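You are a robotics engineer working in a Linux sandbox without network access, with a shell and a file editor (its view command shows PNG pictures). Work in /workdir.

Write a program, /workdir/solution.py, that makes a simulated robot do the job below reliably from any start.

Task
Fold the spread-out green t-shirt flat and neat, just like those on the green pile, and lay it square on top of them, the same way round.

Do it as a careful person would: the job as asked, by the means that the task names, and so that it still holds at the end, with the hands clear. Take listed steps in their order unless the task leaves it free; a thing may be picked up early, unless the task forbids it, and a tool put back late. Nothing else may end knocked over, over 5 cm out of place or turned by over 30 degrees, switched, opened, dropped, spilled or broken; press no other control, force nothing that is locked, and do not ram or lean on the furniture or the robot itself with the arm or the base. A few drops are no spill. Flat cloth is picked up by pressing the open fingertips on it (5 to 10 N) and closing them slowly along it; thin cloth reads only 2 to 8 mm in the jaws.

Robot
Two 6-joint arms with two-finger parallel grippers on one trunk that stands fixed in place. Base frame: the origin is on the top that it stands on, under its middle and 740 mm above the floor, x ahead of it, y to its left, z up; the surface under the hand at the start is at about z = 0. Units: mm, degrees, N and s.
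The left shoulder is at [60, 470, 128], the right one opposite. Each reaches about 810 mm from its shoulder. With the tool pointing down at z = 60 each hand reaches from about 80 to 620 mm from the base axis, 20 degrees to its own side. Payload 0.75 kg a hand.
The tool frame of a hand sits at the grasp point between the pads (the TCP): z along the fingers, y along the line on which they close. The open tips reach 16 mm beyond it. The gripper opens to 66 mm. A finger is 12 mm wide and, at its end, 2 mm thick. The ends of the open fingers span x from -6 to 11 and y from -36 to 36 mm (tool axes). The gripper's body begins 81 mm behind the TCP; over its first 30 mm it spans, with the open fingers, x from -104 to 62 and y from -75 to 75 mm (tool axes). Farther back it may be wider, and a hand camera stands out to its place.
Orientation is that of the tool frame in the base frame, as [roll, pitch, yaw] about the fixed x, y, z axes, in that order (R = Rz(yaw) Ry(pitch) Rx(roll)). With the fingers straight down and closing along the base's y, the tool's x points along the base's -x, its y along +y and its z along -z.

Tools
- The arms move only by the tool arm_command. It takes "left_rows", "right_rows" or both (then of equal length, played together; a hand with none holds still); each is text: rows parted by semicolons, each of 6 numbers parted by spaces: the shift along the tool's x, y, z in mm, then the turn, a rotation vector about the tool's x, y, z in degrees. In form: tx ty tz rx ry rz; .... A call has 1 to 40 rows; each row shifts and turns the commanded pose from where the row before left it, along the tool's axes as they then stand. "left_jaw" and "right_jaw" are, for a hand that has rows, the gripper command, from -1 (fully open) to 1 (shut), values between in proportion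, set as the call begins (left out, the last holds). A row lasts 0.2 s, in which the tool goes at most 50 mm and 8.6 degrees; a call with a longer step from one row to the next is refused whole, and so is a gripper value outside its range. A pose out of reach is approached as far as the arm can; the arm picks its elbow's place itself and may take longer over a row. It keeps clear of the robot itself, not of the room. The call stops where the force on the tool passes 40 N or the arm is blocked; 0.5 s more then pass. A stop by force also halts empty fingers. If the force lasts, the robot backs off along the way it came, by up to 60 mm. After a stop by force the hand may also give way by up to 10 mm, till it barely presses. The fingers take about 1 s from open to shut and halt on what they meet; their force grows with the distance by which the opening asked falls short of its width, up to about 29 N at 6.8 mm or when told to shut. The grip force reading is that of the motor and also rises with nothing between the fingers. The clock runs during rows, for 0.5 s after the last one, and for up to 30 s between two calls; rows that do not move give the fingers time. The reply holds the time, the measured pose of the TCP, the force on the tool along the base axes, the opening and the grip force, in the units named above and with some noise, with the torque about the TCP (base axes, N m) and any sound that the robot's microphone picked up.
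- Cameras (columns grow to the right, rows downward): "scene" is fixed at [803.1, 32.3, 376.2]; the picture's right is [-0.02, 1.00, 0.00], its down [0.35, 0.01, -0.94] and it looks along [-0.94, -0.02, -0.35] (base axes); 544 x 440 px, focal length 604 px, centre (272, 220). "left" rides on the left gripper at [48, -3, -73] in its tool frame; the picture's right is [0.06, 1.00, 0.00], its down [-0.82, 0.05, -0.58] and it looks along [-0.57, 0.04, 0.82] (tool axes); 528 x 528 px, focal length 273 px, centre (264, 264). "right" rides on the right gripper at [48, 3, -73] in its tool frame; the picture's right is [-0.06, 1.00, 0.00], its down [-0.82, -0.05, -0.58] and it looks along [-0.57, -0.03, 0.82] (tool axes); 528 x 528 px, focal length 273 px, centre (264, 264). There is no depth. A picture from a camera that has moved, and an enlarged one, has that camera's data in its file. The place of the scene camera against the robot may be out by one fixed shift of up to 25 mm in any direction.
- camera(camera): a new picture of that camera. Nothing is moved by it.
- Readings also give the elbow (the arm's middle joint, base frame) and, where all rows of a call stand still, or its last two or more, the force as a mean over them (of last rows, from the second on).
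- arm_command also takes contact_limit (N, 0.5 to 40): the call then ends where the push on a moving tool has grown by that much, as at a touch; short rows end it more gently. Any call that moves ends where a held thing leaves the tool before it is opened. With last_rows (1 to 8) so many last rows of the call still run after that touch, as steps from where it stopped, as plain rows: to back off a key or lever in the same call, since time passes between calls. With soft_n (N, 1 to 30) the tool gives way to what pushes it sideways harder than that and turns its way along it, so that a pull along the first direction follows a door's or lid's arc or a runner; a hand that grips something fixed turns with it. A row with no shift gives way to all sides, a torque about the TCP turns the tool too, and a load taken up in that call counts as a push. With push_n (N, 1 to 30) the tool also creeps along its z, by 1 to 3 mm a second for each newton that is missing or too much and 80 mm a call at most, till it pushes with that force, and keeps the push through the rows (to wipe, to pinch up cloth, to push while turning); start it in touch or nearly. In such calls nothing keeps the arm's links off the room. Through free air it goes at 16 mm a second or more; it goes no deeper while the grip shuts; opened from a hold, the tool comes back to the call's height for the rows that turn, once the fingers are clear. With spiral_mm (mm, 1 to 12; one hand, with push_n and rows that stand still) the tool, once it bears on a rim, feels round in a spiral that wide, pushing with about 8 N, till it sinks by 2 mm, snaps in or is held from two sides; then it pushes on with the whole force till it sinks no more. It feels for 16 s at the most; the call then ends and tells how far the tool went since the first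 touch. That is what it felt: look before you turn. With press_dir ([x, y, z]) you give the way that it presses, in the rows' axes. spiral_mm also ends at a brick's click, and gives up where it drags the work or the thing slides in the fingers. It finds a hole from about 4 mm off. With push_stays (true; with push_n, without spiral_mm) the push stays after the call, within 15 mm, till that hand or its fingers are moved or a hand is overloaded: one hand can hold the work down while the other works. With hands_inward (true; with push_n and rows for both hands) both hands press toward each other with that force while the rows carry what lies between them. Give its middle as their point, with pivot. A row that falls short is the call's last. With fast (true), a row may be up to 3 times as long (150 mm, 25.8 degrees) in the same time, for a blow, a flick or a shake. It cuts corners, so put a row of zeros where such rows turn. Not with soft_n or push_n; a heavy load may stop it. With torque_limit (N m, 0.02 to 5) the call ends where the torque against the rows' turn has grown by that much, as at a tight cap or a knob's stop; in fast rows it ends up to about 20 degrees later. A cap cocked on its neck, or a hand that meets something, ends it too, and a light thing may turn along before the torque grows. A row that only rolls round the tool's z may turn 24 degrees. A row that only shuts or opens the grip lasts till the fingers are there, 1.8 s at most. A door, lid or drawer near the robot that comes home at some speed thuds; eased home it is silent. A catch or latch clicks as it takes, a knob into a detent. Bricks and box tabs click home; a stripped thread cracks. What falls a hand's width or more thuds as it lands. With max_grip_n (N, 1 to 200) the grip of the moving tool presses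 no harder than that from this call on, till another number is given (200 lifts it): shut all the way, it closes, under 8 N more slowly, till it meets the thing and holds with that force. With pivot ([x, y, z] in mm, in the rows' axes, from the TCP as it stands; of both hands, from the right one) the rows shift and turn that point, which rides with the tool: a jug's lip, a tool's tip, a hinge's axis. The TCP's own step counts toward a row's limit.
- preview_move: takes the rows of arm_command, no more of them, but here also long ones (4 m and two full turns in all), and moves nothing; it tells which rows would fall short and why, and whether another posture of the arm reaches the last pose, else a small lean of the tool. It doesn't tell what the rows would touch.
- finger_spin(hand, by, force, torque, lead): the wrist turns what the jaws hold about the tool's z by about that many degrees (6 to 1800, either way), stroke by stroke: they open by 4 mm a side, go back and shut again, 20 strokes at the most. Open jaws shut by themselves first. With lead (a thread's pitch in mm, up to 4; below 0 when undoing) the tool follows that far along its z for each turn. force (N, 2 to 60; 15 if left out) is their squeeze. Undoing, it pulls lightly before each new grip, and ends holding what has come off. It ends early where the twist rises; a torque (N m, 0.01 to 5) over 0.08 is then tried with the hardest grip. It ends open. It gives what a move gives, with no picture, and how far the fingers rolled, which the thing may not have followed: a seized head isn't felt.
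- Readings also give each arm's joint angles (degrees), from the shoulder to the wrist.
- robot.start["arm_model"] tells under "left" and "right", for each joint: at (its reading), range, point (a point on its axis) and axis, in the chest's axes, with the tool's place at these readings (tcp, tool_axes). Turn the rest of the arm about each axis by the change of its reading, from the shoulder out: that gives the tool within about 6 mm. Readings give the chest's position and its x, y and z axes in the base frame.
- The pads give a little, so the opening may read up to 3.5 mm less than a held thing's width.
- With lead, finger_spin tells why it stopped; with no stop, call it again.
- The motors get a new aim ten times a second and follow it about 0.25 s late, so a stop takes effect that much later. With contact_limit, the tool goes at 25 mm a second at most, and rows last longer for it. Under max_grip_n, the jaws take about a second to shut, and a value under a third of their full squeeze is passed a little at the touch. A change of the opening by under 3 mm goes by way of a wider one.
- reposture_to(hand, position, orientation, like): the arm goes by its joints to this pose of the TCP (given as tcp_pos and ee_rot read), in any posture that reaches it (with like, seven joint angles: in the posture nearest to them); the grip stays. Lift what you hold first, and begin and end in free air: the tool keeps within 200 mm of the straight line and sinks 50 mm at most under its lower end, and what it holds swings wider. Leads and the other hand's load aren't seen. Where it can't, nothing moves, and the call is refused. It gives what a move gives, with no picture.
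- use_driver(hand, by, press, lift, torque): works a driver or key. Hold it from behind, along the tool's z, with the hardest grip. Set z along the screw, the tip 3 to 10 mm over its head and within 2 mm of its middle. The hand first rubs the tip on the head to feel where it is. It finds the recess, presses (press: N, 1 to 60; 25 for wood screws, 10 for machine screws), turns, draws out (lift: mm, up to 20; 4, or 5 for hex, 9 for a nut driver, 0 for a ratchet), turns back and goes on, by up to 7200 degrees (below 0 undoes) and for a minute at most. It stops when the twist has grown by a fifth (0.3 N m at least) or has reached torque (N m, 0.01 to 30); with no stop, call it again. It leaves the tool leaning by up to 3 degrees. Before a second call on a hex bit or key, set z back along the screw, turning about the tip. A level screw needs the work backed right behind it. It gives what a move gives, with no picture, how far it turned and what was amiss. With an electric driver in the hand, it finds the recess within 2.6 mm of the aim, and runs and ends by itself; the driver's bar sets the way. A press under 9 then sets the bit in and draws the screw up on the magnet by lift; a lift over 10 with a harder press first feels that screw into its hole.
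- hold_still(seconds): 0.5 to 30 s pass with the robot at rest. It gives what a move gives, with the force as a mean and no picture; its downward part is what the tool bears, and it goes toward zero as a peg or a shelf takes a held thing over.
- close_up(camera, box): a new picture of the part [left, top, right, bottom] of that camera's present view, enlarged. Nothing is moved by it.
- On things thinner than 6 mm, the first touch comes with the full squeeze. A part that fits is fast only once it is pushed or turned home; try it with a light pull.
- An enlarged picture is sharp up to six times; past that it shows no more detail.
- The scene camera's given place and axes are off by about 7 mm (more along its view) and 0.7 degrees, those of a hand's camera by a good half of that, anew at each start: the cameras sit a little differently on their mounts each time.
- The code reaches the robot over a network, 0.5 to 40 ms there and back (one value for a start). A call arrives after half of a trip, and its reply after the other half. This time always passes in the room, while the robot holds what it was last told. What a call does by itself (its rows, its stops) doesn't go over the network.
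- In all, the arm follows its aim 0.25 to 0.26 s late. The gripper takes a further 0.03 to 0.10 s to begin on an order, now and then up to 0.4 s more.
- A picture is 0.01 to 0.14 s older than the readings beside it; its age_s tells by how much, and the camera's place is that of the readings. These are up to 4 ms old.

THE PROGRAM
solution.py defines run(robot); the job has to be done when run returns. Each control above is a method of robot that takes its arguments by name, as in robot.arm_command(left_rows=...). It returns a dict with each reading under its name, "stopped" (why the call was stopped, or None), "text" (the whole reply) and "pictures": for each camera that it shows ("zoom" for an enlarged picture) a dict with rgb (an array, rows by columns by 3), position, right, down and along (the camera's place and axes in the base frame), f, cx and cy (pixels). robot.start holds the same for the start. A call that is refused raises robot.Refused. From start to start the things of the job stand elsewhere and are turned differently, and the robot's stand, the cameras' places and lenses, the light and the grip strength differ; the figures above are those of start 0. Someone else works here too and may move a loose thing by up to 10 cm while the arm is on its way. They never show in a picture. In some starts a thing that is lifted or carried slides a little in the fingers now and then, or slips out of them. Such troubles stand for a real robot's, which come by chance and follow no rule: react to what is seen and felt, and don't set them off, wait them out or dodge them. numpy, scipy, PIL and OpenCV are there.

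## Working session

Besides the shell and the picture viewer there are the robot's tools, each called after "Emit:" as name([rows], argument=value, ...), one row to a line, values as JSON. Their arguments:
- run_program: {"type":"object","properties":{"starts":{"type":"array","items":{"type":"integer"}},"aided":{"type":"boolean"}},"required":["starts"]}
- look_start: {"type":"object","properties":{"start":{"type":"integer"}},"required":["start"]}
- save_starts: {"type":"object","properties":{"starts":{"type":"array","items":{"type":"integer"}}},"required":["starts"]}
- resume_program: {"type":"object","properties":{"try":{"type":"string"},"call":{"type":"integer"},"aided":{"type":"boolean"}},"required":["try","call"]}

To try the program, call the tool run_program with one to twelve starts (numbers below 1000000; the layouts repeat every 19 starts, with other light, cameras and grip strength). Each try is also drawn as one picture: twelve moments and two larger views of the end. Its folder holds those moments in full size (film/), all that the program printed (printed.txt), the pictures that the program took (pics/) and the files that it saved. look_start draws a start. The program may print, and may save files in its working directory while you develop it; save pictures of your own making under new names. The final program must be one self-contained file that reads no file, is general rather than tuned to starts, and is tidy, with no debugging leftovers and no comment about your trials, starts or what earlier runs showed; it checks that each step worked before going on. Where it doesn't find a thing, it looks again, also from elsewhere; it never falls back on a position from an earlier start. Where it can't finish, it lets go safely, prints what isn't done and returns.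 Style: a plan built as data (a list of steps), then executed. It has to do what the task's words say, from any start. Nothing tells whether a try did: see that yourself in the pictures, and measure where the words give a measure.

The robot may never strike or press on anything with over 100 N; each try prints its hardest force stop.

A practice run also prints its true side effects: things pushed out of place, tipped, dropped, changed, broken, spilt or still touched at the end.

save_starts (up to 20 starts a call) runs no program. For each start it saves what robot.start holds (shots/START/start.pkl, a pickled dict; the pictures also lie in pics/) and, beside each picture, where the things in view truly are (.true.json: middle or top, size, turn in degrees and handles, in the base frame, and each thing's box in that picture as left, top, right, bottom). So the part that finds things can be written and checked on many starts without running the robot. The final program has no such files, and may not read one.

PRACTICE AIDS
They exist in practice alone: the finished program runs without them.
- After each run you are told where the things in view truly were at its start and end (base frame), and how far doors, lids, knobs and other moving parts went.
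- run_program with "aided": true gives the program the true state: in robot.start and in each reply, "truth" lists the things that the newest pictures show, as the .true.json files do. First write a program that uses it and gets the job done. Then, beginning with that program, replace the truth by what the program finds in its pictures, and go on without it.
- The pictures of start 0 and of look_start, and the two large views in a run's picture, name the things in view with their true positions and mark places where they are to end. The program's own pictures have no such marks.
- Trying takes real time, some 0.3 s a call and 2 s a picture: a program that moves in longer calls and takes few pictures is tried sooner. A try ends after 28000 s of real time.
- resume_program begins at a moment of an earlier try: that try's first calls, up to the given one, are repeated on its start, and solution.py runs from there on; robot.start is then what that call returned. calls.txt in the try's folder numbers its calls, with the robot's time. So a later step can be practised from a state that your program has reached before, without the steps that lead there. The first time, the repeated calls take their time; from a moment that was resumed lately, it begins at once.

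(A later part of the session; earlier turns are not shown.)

```bash
cd /workdir; cat dev/steps.py
```

```text
def fit_outline(points, polygon, frame, turning=True):
    """The frame near the given one in which the points lie best on the polygon."""
    def moved(x):
        return Frame(frame.origin + x[:2], frame.angle + 0.3 * x[2] * turning)

    def misses(x):
        return np.r_[edge_distance(moved(x - 100).local(points), polygon), 0.01 * (x - 100)]

    x = np.full(3, 100.0)
    for spread in (25.0, 5.0):
        x = least_squares(misses, x, loss="cauchy", f_scale=spread).x
    return moved(x - 100)


def extreme(points, way):
    return points[np.argmax(points @ np.asarray(way, float))]


def edge_at(points, through, way):
    """The last of the outline's points on the line that runs through a point in a way."""
    way = unit(way)
    near = points[np.abs((points - through) @ [-way[1], way[0]]) < 2.5]
    if not len(near):
        raise Trouble("the cloth does not lie where it should")
    return extreme(near, way)


# ---------------------------------------------------------------- looking

# Fingertip place, yaw and lean of the left hand for looking; the right hand mirrors them.
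SURVEY = [((200, 350, 170), -140, (25, -30)),
          ((460, 320, 210), -120, (15, 0)),
          ((450, 330, 190), -90, (-20, -40)),
          ((190, 210, 180), -90, (35, 10)),
          ((190, 340, 190), -20, (-30, -25)),
          ((190, 340, 380), -10, (0, -25))]
OVERVIEW = [((400, 165, 350), -175, (33, 0)), ((230, 165, 350), -175, (33, 0))]


def look_pose(hand, place, yaw, lean):
    side = SIDE[hand]
    return np.array(place) * [1, side, 1], tool(side * yaw, np.array(lean) * [1, side])


def look_from(hands, stations):
    views = []
    for station in stations:
        hands.travel({hand: look_pose(hand, *station) for hand in HANDS}, **jaws(HANDS, FULL_OPENING))
        views += [View(hands, hand) for hand in HANDS]
    return views


def look_down_on(hands, place):
    """Views of the left hand: one at a slant, then straight down on both sides of a place."""
    side = 1 if place[1] > 300 else -1
    hands.travel({"left": (at(place - [0, side * 215], 190), tool(side * 90)), "right": aside("right")}, **jaws(HANDS, FULL_OPENING))
    views = [View(hands, "left")]
    for yaw in (side * 90.0, -side * 90.0):
        poses = [(at(place - 110 * direction(yaw), z), tool(yaw, -35 * direction(yaw))) for z in range(370, 200, -20)]
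        poses = [pose for pose in poses if hands.posture("left", pose) is not None]
        if not poses:
            raise Trouble("the pile is out of reach")
        hands.travel({"left": poses[0]}, **jaws(["left"], FULL_OPENING))
        views.append(View(hands, "left"))
    return views


def find_print(views, near):
    """The height at which the views agree on the print of a shirt, and the print's points."""
    grid = near + (np.stack(np.indices((160, 160)), -1) - 80) * 1.5
    masks = [cv2.GaussianBlur(np.float32(view.print), (0, 0), 1.0) for view in views]

    def seen_at(z):
        points = np.dstack([grid, np.full(grid.shape[:2], z)])
        return np.array([view.sample(mask, points) for view, mask in zip(views, masks)])

    def agreement(z):
        seen = seen_at(z)
        return seen.min(0).sum() / (seen.max(0).sum() + 1)

    height = max(np.arange(16.0, 150.0), key=agreement)
    points = grid[seen_at(height).min(0) > 0.3]
    if len(points) < 80:
        raise Trouble("no folded shirt shows its print there")
    return height, points


class Pile:
    """The top of the pile: u runs from its middle toward the fold, away from the collar."""

    def __init__(self, views, near):
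        self.top, self.print = find_print(views, near)
        mark = self.print.mean(0)
        patches = TopView(views[1:], self.top - 8, 1.5, agreement=0.9).patches()
        patches = [line for line in patches if cv2.pointPolygonTest(np.float32(line), tuple(mark), False) > 0]
        if not patches:
            raise Trouble("the pile's outline is not clear")
        middle, _, angle = cv2.minAreaRect(np.float32(patches[0]))
        angle = max(angle + np.arange(-360, 360, 90), key=lambda a: direction(a) @ (mark - middle))
        self.frame = Frame(middle, (angle + 180) % 360 - 180)
        self.length, self.width = np.ptp(self.frame.local(patches[0]), axis=0)
        if not (150 < self.length < 300 and 130 < self.width < 260):
            raise Trouble("what was taken for the pile is not the size of a folded shirt")

    def box(self, margin):
        corners = np.array([[1, 1], [1, -1], [-1, -1], [-1, 1]]) * (np.array([self.length, self.width]) / 2 + margin)
        return np.array([at(corner, z) for corner in self.frame.world(corners) for z in (0, self.top)])


# ---------------------------------------------------------------- handling cloth

# A pinch across the cloth's edge: the inner finger lands a bite inside it, the outer one on the table.
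Grip = namedtuple("Grip", "edge inward yaw opening bite lean z scoop", defaults=(0.0, CLOTH_Z, 0.0))
PRESS = 7.0
MAST_CLEARANCE = 95.0
EMPTY = 0.7


def reaching(hands, hand, place, yaw, lean=(0.0, 0.0), level=False):
    """The tool pose at a place, leaning out no more than the arm needs to reach it.

    With level, the lean keeps both fingertips at one height."""
    shoulder = hands.arms[hand].shoulder
    outward = unit((place - shoulder)[:2])
    if level and abs(direction(yaw) @ outward) > 0.5:
        outward = direction(yaw) * np.sign(direction(yaw) @ outward)
    for extra in np.arange(0.0, 80.0, 0.5):
        frame = tool(yaw, np.asarray(lean) + extra * outward)
        if np.linalg.norm(place - WRIST_TO_TIP * frame[:, 2] - shoulder) < EASY_REACH:
            return np.asarray(place, float), frame
    raise Trouble(f"the {hand} hand cannot reach {np.round(place)}")


def move(hands, *stages, **options):
    """Leads the hands through stages, each of which gives a pose for every moving hand."""
    hands.follow({hand: [stage[hand] for stage in stages] for hand in stages[0]}, **options)


def grip_pose(hands, hand, grip, height):
    place = at(grip.edge + grip.inward * (grip.bite - grip.opening / 2), grip.z + height)
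    return reaching(hands, hand, place, grip.yaw, grip.lean * direction(grip.yaw), level=height < 40)


def sighted(view, grip, outline):
    """The grip moved onto the edge that a close view shows, if the cloth still lies as it did."""
    points = view.on_plane(view.edge_pixels(), grip.z)
    points = points[np.linalg.norm(points - grip.edge, axis=1) < 100]
    across = (points - grip.edge) @ grip.inward
    beside = (points - grip.edge) @ [-grip.inward[1], grip.inward[0]]
    close = across[(np.abs(beside) < 6) & (np.abs(across) < 20)]
    miss = np.median(cKDTree(outline).query(points[np.abs(across) < 60])[0]) if len(close) else np.inf
    note(None, f"sighted {view.arm.hand} n {len(points)} miss {miss:.1f} shift {np.median(close) if len(close) else 99:.1f}")
    if miss > 25:
        raise Trouble("the shirt has been moved")
    return grip._replace(edge=grip.edge + np.median(close) * grip.inward)


def pinch(job, grips):
    """Pinches the cloth's edge at the grips; gives the points of the cloth that the fingertips hold."""
    hands = job.hands
    hands.travel({hand: grip_pose(hands, hand, grips[hand], 70) if hand in grips else aside(hand) for hand in HANDS},
                 **jaws(HANDS, FULL_OPENING))
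    grips = {hand: sighted(job.view(hand), grip, job.outline) for hand, grip in grips.items()}
    above = {hand: grip_pose(hands, hand, grip, 26) for hand, grip in grips.items()}
    openings = {key: value for hand, grip in grips.items() for key, value in jaws([hand], grip.opening).items()}
    move(hands, above, speed=100.0, **openings)
    close = {}
    for hand, grip in grips.items():
        place, frame = grip_pose(hands, hand, grip, 9)
        shortfall = np.clip(above[hand][0] - hands.tip(hand)[0], -10, [10, 10, 4])
        close[hand] = place + shortfall - 8 * frame[:, 2] * [1, 1, 0], frame
    move(hands, close, speed=60.0)
    note(hands, "hover")
    held = {}
    for hand, grip in grips.items():
        press = dict(push_n=PRESS, press_dir=[float(-z) for z in hands.tip(hand)[1][2]])
        for _ in range(5):
            hands.stay([hand], 6, **press)
            note(hands, "pressed")
            if hands.reading[hand + "_contact_force"][2] > PRESS:
                break
        held[hand] = hands.tip(hand)[0][:2] + grip.inward * grip.opening / 2
        if grip.scoop:
            hands.settle_aim(hand)
            place, frame = hands.aimed_tip(hand)
            hands.follow({hand: [(place + at(grip.inward * grip.scoop * share, 0), frame) for share in (0.5, 1.0, 1.0, 1.0, 1.0)]}, **press, **jaws([hand], 0))
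        else:
            hands.stay([hand], 2, **press, **jaws([hand], 0))
        note(hands, "shut")
        hands.settle_aim(hand)
    check_held(hands, grips)
    return held


def check_held(hands, holding):
    for hand in holding:
        if hands.reading[hand + "_width"] < EMPTY:
            raise Trouble(f"the {hand} hand holds no cloth")


def carry(hands, *stages, **options):
    move(hands, *stages, **options)
    check_held(hands, stages[0])


def steer(hands, *stages, **options):
    """Carries with both hands from stage to stage, making up for how far the soft arms trail sideways."""
    for stage in stages:
        lags = np.array([hands.aimed_tip(hand)[0] - hands.tip(hand)[0] for hand in HANDS])[:, :2]
        across = unit((stage["left"][0] - stage["right"][0])[:2])
        lags = np.clip(lags - np.outer((lags - lags.mean(0)) @ across, across), -25, 25)
        carry(hands, {hand: (stage[hand][0] + at(lag, 0), stage[hand][1]) for hand, lag in zip(HANDS, lags)}, **options)


def let_go(hands, holding, opening, away, lean_kept=1.0):
    """Opens the jaws a little, draws them off the cloth's edge and lifts them."""
    hands.stay(holding, 1, **jaws(holding, opening))
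    stages = [{}, {}]
    for hand in holding:
        place, frame = hands.aimed_tip(hand)
        lean = lean_of(frame)
        yaw = heading(-(turn([-lean[1], lean[0], 0.0]) @ frame)[:, 0])
        for stage, height, share in zip(stages, (22, 80), (1.0, lean_kept)):
            stage[hand] = reaching(hands, hand, place + at(away, height), yaw, share * lean)
    move(hands, *stages)


# Share of the way and of the height along which an edge is laid over.
ARC = [(0.06, 0.25), (0.28, 0.75), (0.5, 1.0), (0.72, 0.8), (0.94, 0.3), (1.0, 0.0)]
ROLL = [(0.06, 0.22), (0.28, 0.7), (0.5, 1.0), (0.72, 0.68), (0.92, 0.24), (1.0, 0.0)]
Lay = namedtuple("Lay", "end height yaw lean swing", defaults=(0.0, 0.0))


def lean_of(frame):
    return np.degrees(np.arccos(min(1.0, -frame[2, 2]))) * frame[:2, 2] / max(np.hypot(*frame[:2, 2]), 1e-6)


def fold_over(hands, grips, lays, low, arc=ARC):
    """Takes the pinched edge over in an arc to where it is to lie and lets it go."""
    starts = {hand: hands.tip(hand)[0][:2] for hand in grips}
    leans = {hand: lean_of(hands.aimed_tip(hand)[1]) @ direction(grips[hand].yaw) for hand in grips}

    def pose(hand, share, lift):
        grip, lay = grips[hand], lays[hand]
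        place = starts[hand] + share * (lay.end - starts[hand])
        place[0] += lay.swing * np.interp(share, (0.28, 0.72, 0.94, 1.0), (0, 1, 0.8, 0))
        yaw = grip.yaw + share * (lay.yaw - grip.yaw)
        lean = (leans[hand] + share * (lay.lean - leans[hand])) * direction(yaw)
        lean[0] = min(lean[0], (place[0] - MAST_CLEARANCE) / 3.7)
        return reaching(hands, hand, at(place, CLOTH_Z + low * share + lift * lay.height), yaw, lean)

    stages = [{hand: pose(hand, *point) for hand in grips} for point in arc]
    carry(hands, *stages[:2], speed=110.0)
    carry(hands, *stages[2:], speed=110.0)
    note(hands, "down")
    let_go(hands, grips, 24, 8 * unit(sum(lays[hand].end - starts[hand] for hand in grips)))


# ---------------------------------------------------------------- the job

NECK_X = 74.0
PILE_GAP = 70.0
FAR_REACH = 722.0


class Job:
    """What is known of the shirt and the pile.

    Once the shirt lies face down, its frame has the origin at the collar and u running to the hem."""

    def __init__(self, hands):
        self.hands = hands
        self.frame = self.half = self.outline = self.pile = None

    @property
    def length(self):
        return self.half[NECK_PEAK, 0]

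    @property
    def face_down_outline(self):
        return whole(self.half) * [-1, 1] + [self.length, 0]

    def points(self):
        return self.frame.local(self.outline)

    def way(self, angle):
        return direction(self.frame.angle + angle)

    def view(self, hand):
        view = View(self.hands, hand)
        view.hide_points(self.pile.box(10))
        return view

    def look(self, name, z=CLOTH_Z):
        """Finds the outline of the shirt on the table."""
        views = look_from(self.hands, OVERVIEW)
        for view in views:
            view.hide_points(self.pile.box(10))
        patches = TopView(views, z, 1.5).patches()
        note(self.hands, "LOOK " + name)
        if not patches:
            raise Trouble("the shirt is not to be seen")
        self.outline = patches[0]

    def find_pile(self, near):
        self.pile = Pile(look_down_on(self.hands, near), near)
        note(None, f"pile {self.pile.frame.origin} {self.pile.frame.angle:.1f} {self.pile.length:.0f} {self.pile.width:.0f} {self.pile.top}")


def survey(job):
    views = look_from(job.hands, SURVEY)
    job.frame, job.half, fits = calibrate(job.hands.arms, views)
    note(job.hands, f"fits {fits}")
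    if np.sort(fits)[-2] > 3.0:
        raise Trouble("the views of the shirt do not agree")
    corners = job.frame.world(whole(job.half))
    job.outline = np.vstack([np.linspace(a, b, 200) for a, b in zip(corners, np.roll(corners, -1, 0))])
    top = TopView(views, 30.0, 4.0, agreement=0.7)
    top.erase(corners, 30.0)
    patches = top.patches()
    if not patches:
        raise Trouble("the pile is not to be seen")
    job.find_pile(np.array(cv2.minAreaRect(np.float32(patches[0]))[0]))


def turn_over(job):
    """Hangs the shirt from its shoulders and lays it face down with the collar toward the robot."""
    hands, shirt = job.hands, job.frame
    top_edge = job.half[CUFF_TOP:NECK_PEAK][::-1]
    v = job.half[HEM_CORNER, 1] + T['v']
    u = np.interp(v, top_edge[:, 1], top_edge[:, 0])
    grips = {hand: Grip(shirt.world([u, SIDE[hand] * v]), job.way(180 + SIDE[hand] * 12),
                        shirt.angle - SIDE[hand] * 78, 40, 27) for hand in HANDS}
    held = pinch(job, grips)
    span = np.linalg.norm(held["left"] - held["right"]) / 2
    middle = min(0.0, job.pile.box(0)[:, 1].min() - PILE_GAP - job.half[HEM_CORNER, 1])
    start = (held["left"] + held["right"]) / 2
    end = NECK_X + job.length - u

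    def stage(x, z, lean, share=1.0, taut=T['taut']):
        line = Frame((x, start[1] + share * (middle - start[1])), (1 - share) * shirt.angle)
        return {hand: reaching(hands, hand, at(line.world([0, SIDE[hand] * (span + taut)]), z),
                               line.angle - SIDE[hand] * 90, (lean, 0)) for hand in HANDS}

    carry(hands, stage(start[0] + 10, 50, 0, 0.0, 0.0))
    carry(hands, stage(start[0], 200, 25, 0.4), stage(start[0] + 20, 330, 50), stage(end + u + 30, u + 25, 72))
    note(hands, "up")
    carry(hands, stage(end + u / 2 + 50, u / 2 + 20, 45), stage(end + 60, 50, 25), stage(end + 5, 30, 25))
    move(hands, stage(end, 12, 25, taut=T['slack']), speed=80.0)
    let_go(hands, HANDS, 30, (-8, 0))
    job.frame = Frame((NECK_X, middle), 0.0)
    job.look("flipped")
    find_face_down(job)


def find_face_down(job):
    """Sets the frame on the middle line of the face-down shirt."""
    points = job.outline[::3]
    body = fit_outline(points, job.face_down_outline, job.frame)
    local = body.local(points)
    collar = fit_outline(points[(local[:, 0] < 90) & (np.abs(local[:, 1]) < 150)], job.face_down_outline, body, False)
    hem = fit_outline(points[local[:, 0] > job.length - 120], job.face_down_outline, body, False)
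    job.frame = Frame(collar.origin, heading(hem.world([job.length - 60, 0]) - collar.origin))
    miss = np.abs(edge_distance(local, job.face_down_outline))
    note(None, f"face down {job.frame.origin} {job.frame.angle:.1f} body {body.origin} size {np.ptp(job.points(), axis=0)} miss {np.percentile(miss, [50, 80, 95])}")


def fold_side(job, hand):
    """Folds a side with its sleeve onto the back: the near hand takes the hem, the other one the sleeve."""
    hands, frame, points = job.hands, job.frame, job.points()
    side, other = SIDE[hand], HANDS[hand == "left"]
    line = job.pile.width / 2
    hem = edge_at(points, extreme(points, (1, side)) - [18, 0], (0, side))
    for v in np.arange(min(T['vs'], (side * points[:, 1]).max() - 18), line, -3.0):
        sleeve = edge_at(points, (0, side * v), (-1, 0))
        if np.linalg.norm(frame.world(sleeve) - hands.arms[other].shoulder[:2]) < FAR_REACH:
            break
    grips = {hand: Grip(frame.world(hem), job.way(-side * 90), frame.angle, 36, 23),
             other: Grip(frame.world(sleeve), job.way(-side * 18), frame.angle + side * 72, 38, 25)}
    held = {key: frame.local(point) for key, point in pinch(job, grips).items()}
    lays = {}
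    for key, allow, twist, lean, swing in ((hand, T['allow'], 0, 0, 0), (other, T['allow2'], T['twist'], T['lean'], T['swing'])):
        u, v = held[key] * [1, side]
        lays[key] = Lay(frame.world([u, side * (2 * line + allow - v)]), T['arc'] * (v - line), grips[key].yaw - side * twist, lean, swing)
    note(None, f"held {held} lays {[frame.local(lay.end) for lay in lays.values()]}")
    fold_over(hands, grips, lays, 16)
    job.look("side0" if hand == "left" else "side1", 6.0)
    unmoved = points[::6]
    rest = job.outline[side * frame.local(job.outline)[:, 1] < -20][::3]
    job.frame = fit_outline(rest, unmoved, frame)
    points = job.points()
    note(None, f"slid {frame.local(job.frame.origin)} {job.frame.angle - frame.angle:.1f} edges {[[round(s * edge_at(points, (u, 0), (0, s))[1]) for u in range(40, 425, 54)] for s in (1, -1)]}")


def middle_line(points, stations):
    return np.mean([edge_at(points, (u, 0), (0, side))[1] for u in stations for side in (1, -1)])


def fold_top(job):
    """Folds the upper half over the lower one, which brings the print and the collar on top."""
    hands, frame, points = job.hands, job.frame, job.points()
    middle, lower = middle_line(points, (60, 100, 140)), middle_line(points, job.length - np.array([60, 100, 140]))
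    grips = {hand: Grip(frame.world(edge_at(points, (0, middle + SIDE[hand] * T['sv']), (-1, 0))), job.way(0), frame.angle - SIDE[hand] * 85,
                        T['sopen'], T['sbite'], 30, 6.0) for hand in HANDS}
    held = {hand: frame.local(point) for hand, point in pinch(job, grips).items()}
    span = (held["left"][1] - held["right"][1]) / 2 + T['spread']
    end = 2 * job.pile.length + T['top']
    lays = {hand: Lay(frame.world([end - held[hand][0] - T['gather'], lower + SIDE[hand] * span]), 200, grips[hand].yaw, 30) for hand in HANDS}
    fold_over(hands, grips, lays, 26, ROLL if T['roll'] else ARC)
    job.frame = Frame(frame.world([end, lower]), frame.angle + 180)
    job.look("bundle", 12.0)
    note(None, f"bundle u {job.points()[:, 0].min():.0f} {job.points()[:, 0].max():.0f}")


class Tow:
    """Both hands pinch the ends of the cross fold."""

    def __init__(self, job, line, facing):
        """With the left hand to the left of a frame turned by line against the shirt's, and the cameras facing that much further."""
        hands, frame, points = job.hands, job.frame, job.points()
        self.hands, self.line, self.facing, self.length = hands, line, facing, np.ptp(points[:, 0])
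        middle = middle_line(points, points[:, 0].max() - np.array([40, 60, 80]))
        self.grips = {hand: Grip(frame.world(edge_at(points, (0, middle + SIDE[hand] * direction(line)[0] * T['span']), (1, 0))), job.way(180),
                                 frame.angle + line + facing, T['open1'], T['bite1'], 22.0 if SIDE[hand] * facing < 0 else -12.0, 12.0, T['scoop'])
                      for hand in HANDS}
        pinch(job, self.grips)
        tips = [hands.tip(hand)[0][:2] for hand in HANDS]
        self.span = np.linalg.norm(tips[0] - tips[1]) / 2
        self.start = Frame(np.mean(tips, 0), frame.angle)

    def stage(self, place, angle, z, lean=0.0, taut=None):
        line = Frame(place, angle + self.line)
        yaw, span = line.angle + self.facing, self.span + (T['taut2'] if taut is None else taut)
        return {hand: reaching(self.hands, hand, at(line.world([0, SIDE[hand] * span]), z), yaw,
                               grip.lean * direction(yaw) - lean * direction(angle)) for hand, grip in self.grips.items()}

    def lift(self, z):
        start = self.start
        carry(self.hands, self.stage(start.origin, start.angle, 40, taut=0), self.stage(start.world([-0.35 * z, 0]), start.angle, 0.7 * z),
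              self.stage(start.world([-0.7 * z, 0]), start.angle, z), speed=130.0)

    def lay(self, target, level):
        steer(self.hands, self.stage(target.world([T['last'] - 30, 0]), target.angle, level + 60, T['lean1']),
              self.stage(target.world([T['last'], 0]), target.angle, level + 26, T['lean1'], T['taut3']), speed=110.0)
        note(self.hands, "down")
        let_go(self.hands, HANDS, 44, 20 * target.axes[0], 0.8)


def turn_sideways(job):
    hands, target = job.hands, Frame((258, 45), 90)
    if T['turn'] == 'spin':
        length = np.ptp(job.points()[:, 0])
        centre, goal = np.array(cv2.minAreaRect(np.float32(job.outline))[0]), np.array([200.0, -30.0])
        hands.travel({"left": reaching(hands, "left", at(centre, 90), -50), "right": aside("right")}, **jaws(HANDS, FULL_OPENING))
        move(hands, {"left": reaching(hands, "left", at(centre, 25), -50)}, speed=60.0)
        press = dict(push_n=5.0)
        hands.stay(["left"], 8, **press)
        hands.settle_aim("left")
        note(hands, "spin")
        z = hands.aimed_tip("left")[0][2]
        move(hands, *[{"left": reaching(hands, "left", at(centre + (k / 30) ** 0.7 * (goal - centre), z), -50 - k / 30 * (job.frame.angle % 360))} for k in range(1, 31)], **press)
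        hands.settle_aim("left")
        note(hands, "spin")
        move(hands, {"left": (at(goal, 120), tool(130))})
        job.frame = Frame(goal - [length / 2, 0], 0)
    else:
        tow = Tow(job, -180, 90)
        start = tow.start
        if T['turn'] == 'flat':
            carry(hands, tow.stage(start.origin, start.angle, 26, taut=0), tow.stage(start.world([15, 0]), start.angle, 26), speed=60.0)
            a, b = start.world([15, 0]), target.world([-35, 0])
            carry(hands, *[tow.stage(a + (b - a) * k, start.angle + k * (target.angle - 5 - start.angle), 26) for k in np.arange(1, 21) / 20], speed=60.0)
            steer(hands, tow.stage(target.world([T['last'], 0]), target.angle, 24, 0, T['taut3']), speed=60.0)
            note(hands, "down")
            let_go(hands, HANDS, 44, 20 * target.axes[0], 0.8)
        else:
            z = tow.length - T['trail']
            tow.lift(z)
            scene(hands, 'h0')
            carry(hands, tow.stage((340, -90), 175, z), tow.stage((295, -115), 135, z), tow.stage((258, -115), 80, z), speed=100.0)
            scene(hands, 'h1')
            carry(hands, tow.stage((258, -60), 88, 0.7 * z), speed=100.0)
            tow.lay(target, 0.0)
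        job.frame = Frame(target.world([-tow.length, 0]), target.angle)
    job.look("turned", 14.0)


def tow_onto_pile(job):
    hands, pile = job.hands, job.pile
    tow = Tow(job, 0, -90)
    target = Frame(pile.frame.world([pile.length / 2, 0]), pile.frame.angle)
    near = -pile.length
    z = tow.length - T['trail'] if T['half'] else tow.length + 30
    tow.lift(z)
    before = target.world([near - 50, 0])
    lifted = tow.start.world([-0.7 * z, 0])
    beside = np.array([before[0], pile.frame.origin[1] - 170])
    over = 0 if T['half'] else pile.top
    carry(hands, tow.stage((lifted + beside) / 2, (tow.start.angle + target.angle) / 2, z + over), tow.stage(beside, target.angle - 5, z + over),
          tow.stage(before, target.angle, z + over), speed=100.0)
    scene(hands, 'h2')
    z = min(z, tow.length - 20)
    steer(hands, tow.stage(before + [5, 0], target.angle, z), tow.stage(target.world([near + 30, 0]), target.angle, z),
          tow.stage(target.world([near + 110, 0]), target.angle, pile.top + 85), speed=90.0)
    scene(hands, 'h3')
    tow.lay(target, pile.top)


def slide_pile(job, goal):
    """Pushes the pile sideways by its lowest shirt until its middle is at the goal."""
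    hands, pile, hand = job.hands, job.pile, "left"
    side = np.sign(goal.origin[1] - pile.frame.origin[1])

    def stage(frame, gap, z):
        way = side * frame.axes[1]
        return {hand: reaching(hands, hand, at(frame.origin - way * (pile.width / 2 + gap), z), heading(way), 27 * way)}

    hands.travel(stage(pile.frame, 40, 130), **jaws([hand], FULL_OPENING))
    move(hands, stage(pile.frame, 35, 30), speed=100.0)
    z = 10 + np.clip(30 - hands.tip(hand)[0][2], 0, 12)
    move(hands, stage(pile.frame, 30, z), speed=60.0)
    note(hands, "beside")
    move(hands, stage(pile.frame, 5, z), stage(goal, 5, z), speed=60.0)
    note(hands, "pushed")
    move(hands, stage(goal, 35, z + 10), stage(goal, 45, 150))
    job.find_pile(goal.origin)


def draw_pile_in(job):
    job.find_pile(job.pile.frame.origin)
    job.home = job.pile.frame
    slide_pile(job, Frame((job.home.origin[0], T['in']), job.home.angle))


def lay_on_pile(job):
    pile = job.pile
    job.look("ready", 14.0)
    tow_onto_pile(job)
    job.find_pile(pile.frame.origin)
    note(job.hands, "LOOK laid")
    profile(job, "laid")
    note(None, f"END height {job.pile.top - pile.top} print shift {pile.frame.local(job.pile.print).mean(0) - pile.frame.local(pile.print).mean(0)}")
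    job.pile = pile


def put_pile_back(job):
    if T['stop']: return
    slide_pile(job, job.home)
    note(job.hands, "LOOK end")


PLAN = [("find the shirt and the pile", survey),
        ("turn the shirt face down", turn_over),
        ("fold the left side in", lambda job: fold_side(job, "left")),
        ("fold the right side in", lambda job: fold_side(job, "right")),
        ("fold the upper half over", fold_top),
        ("turn the folded shirt sideways", turn_sideways),
        ("draw the pile in", draw_pile_in),
        ("lay the shirt on the pile", lay_on_pile),
        ("put the pile back", put_pile_back)]
```

```bash
cd /workdir; cat dev/devlog.py dev/exp.py dev/build.sh dev/check.sh dev/set.sh; cat dev/stat.py dev/flaps.py dev/ends.py dev/looks.py dev/see.py
```

```text
import os, re, time, pickle, traceback
np.set_printoptions(linewidth=200, suppress=True, precision=1)
START = int(os.getcwd().split('start')[-1].split('_')[0]) if 'start' in os.getcwd() else -1
SPY = None
def freeze(o):
    if type(o).__name__ in ('Frame', 'Pile'): return ('OBJ', type(o).__name__, {k: freeze(v) for k, v in vars(o).items()})
    return o
def thaw(o):
    if isinstance(o, tuple) and len(o) == 3 and isinstance(o[0], str) and o[0] == 'OBJ':
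        x = object.__new__(globals()[o[1]]); vars(x).update({k: thaw(v) for k, v in o[2].items()}); return x
    return o
class Spy:
    def __init__(s, robot):
        s.r = robot; s.start = robot.start; s.Refused = robot.Refused; s.log = []; s.hands = None; s.n = 0; s.t0 = time.time(); s.states = {}; s.state = None
        if robot.start.get('t', 0) > 0:
            L = pickle.load(open(f'/workdir/runs/{RESUME[0]}_start{START}/log.pkl', 'rb')); s.start = L['start']; s.state = L['states'][RESUME[1]]
            s.n = s.state['n']; s.log = L['log'][:s.n]
    def __getattr__(s, name):
        def call(**kw):
            r = getattr(s.r, name)(**kw); s.n += 1
            s.log.append((name, kw, dict(r), {h: q.copy() for h, q in s.hands.aim.items()} if s.hands else None))
            return r
        return call
    def save(s, **extra):
        pickle.dump(dict(start=dict(s.start), log=s.log, states=s.states, **extra), open('log.pkl', 'wb'))
def note(hands, text):
    line = f"[{SPY.n}] {text} "
    if hands:
        r = hands.reading; line += f"t={r['t']}"
        for h in HANDS:
            if hands.tip(h)[0][2] < 250 or 'up' in text: line += f" | {h[0]} {hands.tip(h)[0]} aim {hands.aimed_tip(h)[0]} Fz {r[h+'_contact_force'][2]} w {r[h+'_width']}"
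    if 'LOOK' in text:
        for t in SPY.log[-1][2].get('truth') or []:
            if 'own_corners' in t: line += f" TRUE top {t['top_z']} mid {t['centre']} neck {t['neck']} own {t['own_corners']} corners {t['corners']}".replace('.0', '')
        tr = SPY.log[-1][2].get('truth') or []; sh = [t for t in tr if 'own_corners' in t]; pl = [t for t in tr if 'size' in t]
        if sh and pl and sh[0]['centre'][2] > 45:
            p = max(pl, key=lambda t: t['centre'][2]); f = Frame(p['centre'][:2], (p['yaw'] + 180) % 180 - 90); t = sh[0]
            line = f"[{SPY.n}] {text} ONPILE top {t['top_z']} pile {p['centre'][:2]} {f.angle} neck {f.local(t['neck']).round()} corners {f.local(t['corners']).round().tolist()} hem {f.local(t['own_corners'][:2]).round().tolist()}".replace('.0', '').replace(', ', ' ')
    with open('notes.txt', 'a') as f: f.write(' '.join(line.split()).replace('[ ', '[') + ' \n')
def scene(hands, name):
    rgb = hands.robot.camera(camera='scene')['pictures']['scene']['rgb']; cv2.imwrite('s_' + name + '.png', rgb[..., ::-1])
def shot(hands, name, hand='right'):
    rgb = hands.robot.camera(camera=hand)['pictures'][hand]['rgb']; cv2.imwrite('s_' + name + '.png', rgb[..., ::-1])
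def profile(job, name):
    c = job.pile.frame.origin; side = 1 if c[1] > 300 else -1
    job.hands.travel({'left': (at(c - [0, side * 260], 230), tool(side * 90, (0, side * 30)))})
    job.hands.travel({'left': (at(c - [0, side * 240], 130), tool(side * 90, (0, side * 30)))})
    rgb = job.hands.robot.close_up(camera='left', box=[144, 144, 384, 384])['pictures']['zoom']['rgb']; cv2.imwrite('s_' + name + '.png', rgb[..., ::-1])
    job.hands.travel({'left': (at(c - [0, side * 260], 230), tool(side * 90, (0, side * 30)))})
def run(robot):
    global SPY
    SPY = Spy(robot); hands = SPY.hands = Hands(SPY); job = Job(hands); first = 0
    T.update(variant(START)); note(None, f'T {variant(START)}')
    if SPY.state:
        s = SPY.state; first = RESUME[1]; hands.aim = s['aim']; hands.reading = s['reading']; vars(job).update({k: thaw(v) for k, v in s['job'].items()})
        for h in HANDS: hands.arms[h].errors = s['errors'][h]
    try:
        for k, (name, step) in list(enumerate(PLAN))[first:]:
            SPY.states[k] = dict(n=SPY.n, aim=dict(hands.aim), reading=dict(hands.reading), errors={h: hands.arms[h].errors for h in HANDS},
                                 job={k: freeze(v) for k, v in vars(job).items() if k != 'hands'})
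            note(None, f'STEP {k}'); step(job)
    except Trouble as e: print('TROUBLE', name, e); note(hands, f'TROUBLE {e}')
    except Exception: print(traceback.format_exc()[-400:])
    finally: SPY.save(errors={h: hands.arms[h].errors for h in HANDS})
T = {**dict(v=29, taut=8, slack=-3, vs=228, twist=130, allow=16, allow2=28, arc=0.92, lean=32, swing=35, spread=4,
         span=73, open1=56, bite1=38, taut2=3, lean1=15, last=-15, taut3=-2, scoop=25, stop=0,
         sv=76, sopen=50, sbite=34, top=50, gather=12, roll=1, turn='half', half=1, trail=75), 'in': 190}
RESUME = ('018', 5)
def variant(start):
    k = (start - 191) % 12
    return dict(turn=('flat', 'half', 'flat', 'half', 'spin', 'flat')[k % 6], half=int(k not in (2, 3, 5)), roll=int(k < 6 or k == 7))
cd /workdir/dev; cat core.py steps.py devlog.py exp.py > ../solution.py
sh /workdir/dev/build.sh; cd /workdir; python3 dev/dry.py "$@" | tee /tmp/o; for d in $(grep -o '/tmp/tmp[^ ]*' /tmp/o); do python3 dev/clear.py $d | tr ";" "\n" | awk "\$NF<25 || \$3<50" | tr "\n" ";"; echo; done
cd /workdir/dev; sed -i "s/^    return .*/    return dict($1)/" exp.py; sh build.sh; date +%T
import sys,re,glob
for d in sorted(glob.glob(f'/workdir/runs/{sys.argv[1]}_start*'),key=lambda d:int(d.split('start')[1].split('_')[0])):
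    N=open(d+'/notes.txt').read(); f=lambda p: re.findall(p,N)
    print('==',d.split('start')[1],f(r'T \{(.*)\}')[0].replace("'",''),'| tops',*f(r'TRUE top (\d+)'),'| w',*f(r'down t=.*? w (\S+) .* w (\S+)')[3:],'|',*f(r'END (.*)'),*f(r'TROUBLE (.*?) t='))
    for x in f(r'LOOK laid ONPILE (.*)'): print('    ',re.sub(r'pile \[.*?\] \S+ ','',x))
    for k in sys.argv[2:]:
        for x in f(r'\] ('+k+r'.*)'): print('    ',x[:170].replace(', ',' '))
"""flaps.py RUN : hem corner spread, cuff spread and corner distances at each look."""
import sys,re,glob,numpy as np
for d in sorted(glob.glob(f'/workdir/runs/{sys.argv[1]}_start*'),key=lambda d:int(d.split('start')[1].split('_')[0])):
    N=open(d+'/notes.txt').read(); s=d.split('start')[1]
    for name,own,cor in re.findall(r'LOOK (side1|bundle|turned) .*?own (\[\[.*?\]\]) corners (\[\[.*?\]\])',N):
        o=np.array(eval(own)); c=np.array(eval(cor))[:,:2]; k=0 if name=='turned' else 1
        c=c[np.argsort(c[:,1-k])]; mid=c[:,k].mean()
        s+=f" | {name} hem {o[0,k]-mid:4.0f} {o[1,k]-mid:4.0f} cuffs {o[2,k]-mid:4.0f} {o[3,k]-mid:4.0f} wid {abs(c[0,k]-c[1,k])} {abs(c[2,k]-c[3,k])}"
    print(s)
"""ends.py RUN... : for each try the bundle, the turned bundle, the shirt on the pile from above (pile's true outline in red) and from the side."""
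import sys; sys.path.insert(0,'/workdir/dev')
from ortho import *
import re,glob
os.path.exists('/workdir/pics/t.png') and os.remove('/workdir/pics/t.png')
S=205; rows=[]
runs=[os.path.basename(d) for a in sys.argv[1:] for d in sorted(glob.glob(f'/workdir/runs/{a}*' if '_' not in a else f'/workdir/runs/{a}'),key=lambda d:int(d.split('start')[1].split('_')[0]))]
def fit(im): return cv2.resize(np.ascontiguousarray(im),(S,S),interpolation=cv2.INTER_AREA)
for run in runs:
    H,V,L=cached(run); notes=open(f'/workdir/runs/{run}/notes.txt').read(); ims=[]
    def upto(name):
        m=re.findall(r'\[(\d+)\][^\n]*LOOK '+name+' ',notes)
        return [v for v in V if v.n<=int(m[-1])] if m else None
    for name,z,box in (('bundle',18,(40,340,-150,150)),('turned',22,(105,405,-215,85))):
        vs=upto(name); im=np.zeros((S,S,3),np.uint8)
        if vs:
            if name=='bundle':
                m=re.findall(r'LOOK bundle.*?mid \[(\S+), (\S+),',notes)
                if m: y=float(m[-1][1]); x=float(m[-1][0]); box=(x-150,x+150,y-150,y+150)
            im=fit(merged(vs[-4:],z,box,1.2))
        ims.append(label(im,run[4:]+' '+name))
    vs=upto('laid'); im=np.zeros((S,S,3),np.uint8)
    if vs:
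        m=re.findall(r'LOOK laid ONPILE top \S+ pile \[(\S+) (\S+)\] (\S+)',notes); c=[float(x) for x in m[-1]] if m else None
        if c is None: c=[float(x) for x in re.findall(r'pile \[\s*(\S+)\s+(\S+)\s*\] (\S+)',notes[:notes.rindex('LOOK laid')])[-2]]
        box=(c[0]-150,c[0]+150,c[1]-150,c[1]+150); a,b=(ortho(v,82,box,1.0) for v in vs[-2:])
        if vs[-2].camera()[0][1]<vs[-1].camera()[0][1]: a,b=b,a
        im=np.hstack([a[:,:150],b[:,150:]]); im=np.uint8(np.clip(im*(np.array([55,125,75])/np.median(vs[-1].rgb[vs[-1].cloth],0)),0,255))
        P=Frame(c[:2],c[2]).world(np.array([[1,1],[1,-1],[-1,-1],[-1,1]])*[114.5,94.5]); cv2.polylines(im,[np.int32(np.c_[box[3]-P[:,1],box[1]-P[:,0]])],True,(255,0,0),1); im=fit(im)
    ims.append(im); f=f'/workdir/runs/{run}/s_laid.png'
    ims.append(fit(np.uint8(255*(cv2.imread(f)[::-1,::-1,::-1]/255.)**0.75)) if os.path.exists(f) else np.zeros((S,S,3),np.uint8))
    rows.append(np.hstack(ims))
sheet(rows,2 if len(rows)>1 else 1,'/workdir/pics/t.png'); print('ok')
"""looks.py OUT run... : one row for each run with a picture of each look."""
import sys; sys.path.insert(0,'/workdir/dev')
from ortho import *
import re,json,glob
out=sys.argv[1]; names=sys.argv[2].split(','); rows=[]
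BOX={'flipped':(3,(30,560,-290,290),2.0),'stretched':(3,(30,560,-290,290),2.0),'side0':(8,(30,560,-290,200),2.0),'side1':(8,(30,530,-140,140),1.5),'bundle':(18,(30,340,-140,140),1.1),'turned':(22,(110,390,-220,100),1.1),'ready':(22,(110,390,-220,100),1.1),'end':(85,(230,520,375,645),0.9)}
for run in sys.argv[3:]:
    H,V,L=cached(run); notes=open(f'/workdir/runs/{run}/notes.txt').read(); ims=[]
    for name in names:
        if name=='hang':
            f=f'/workdir/runs/{run}/hang.png'
            ims.append(cv2.resize(cv2.imread(f)[:330,100:430,::-1],(290,290)) if os.path.exists(f) else np.zeros((10,290,3),np.uint8)); continue
        m=re.findall(r'\[(\d+)\][^\n]*LOOK '+name.rstrip('2')+' ',notes); z,box,cell=BOX[name.rstrip('2')]
        if not m: ims.append(np.zeros((10,int(np.ceil((box[3]-box[2])/cell)),3),np.uint8)); continue
        vs=[v for v in V if v.n<=int(m[-1])]
        if name=='end2': im=cv2.resize(vs[-1].rgb[150:400,140:390],(300,300))
        elif name=='end':
            c=json.load(open(glob.glob(f'/workdir/shots/{int(run.split("start")[1])%19}/pics/000_scene.true.json')[0]))['things'][1]['centre']
            im=ortho(vs[-2],z,(c[0]-145,c[0]+145,c[1]-135,c[1]+135),cell); cv2.rectangle(im,(int((135-94.5)/cell),int((145-114.5)/cell)),(int((135+94.5)/cell),int((145+114.5)/cell)),(255,0,0),1)
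        else: im=merged(vs[-4:],z,box,cell)
        ims.append(label(im,run[4:]+' '+name))
    h=max(i.shape[0] for i in ims); rows.append(np.hstack([np.pad(i,((0,h-i.shape[0]),(0,0),(0,0))) for i in ims]))
w=rows[0].shape[1]; sheet(rows,max(1,1700//w) if len(rows)>1 else 1,f'/workdir/pics/{out}.png'); print('ok')
"""see.py run : the run's own shots and its views (from a call on) in one sheet."""
import sys; sys.path.insert(0,'/workdir/dev')
from ortho import *
import glob
os.path.exists('/workdir/pics/t.png') and os.remove('/workdir/pics/t.png')
run=sys.argv[1]; H,V,L=cached(run); ims=[]
for a in sys.argv[2:]:
    if a.startswith('s'):
        im=cv2.imread(f'/workdir/runs/{run}/s_{a[1:]}.png')[...,::-1]; ims.append(label(cv2.resize(np.uint8(255*(im[:,(im.shape[1]-im.shape[0])//2:][:,:im.shape[0]]/255.)**0.8),(420,420)),a))
    elif a.startswith('z'):
        v=V[int(a[1:])]; ims.append(label(cv2.resize(np.uint8(255*(v.rgb[130:400,130:400]/255.)**0.7),(420,420),interpolation=cv2.INTER_CUBIC),f'{v.n} {v.arm.hand}'))
    else:
        v=V[int(a)] if int(a)<0 else [v for v in V if v.n>=int(a)][0]; ims.append(label(cv2.resize(np.uint8(255*(v.rgb/255.)**0.8),(420,420)),f'{v.n} {v.arm.hand}'))
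sheet(ims,min(4,len(ims)),'/workdir/pics/t.png'); print('ok')
```

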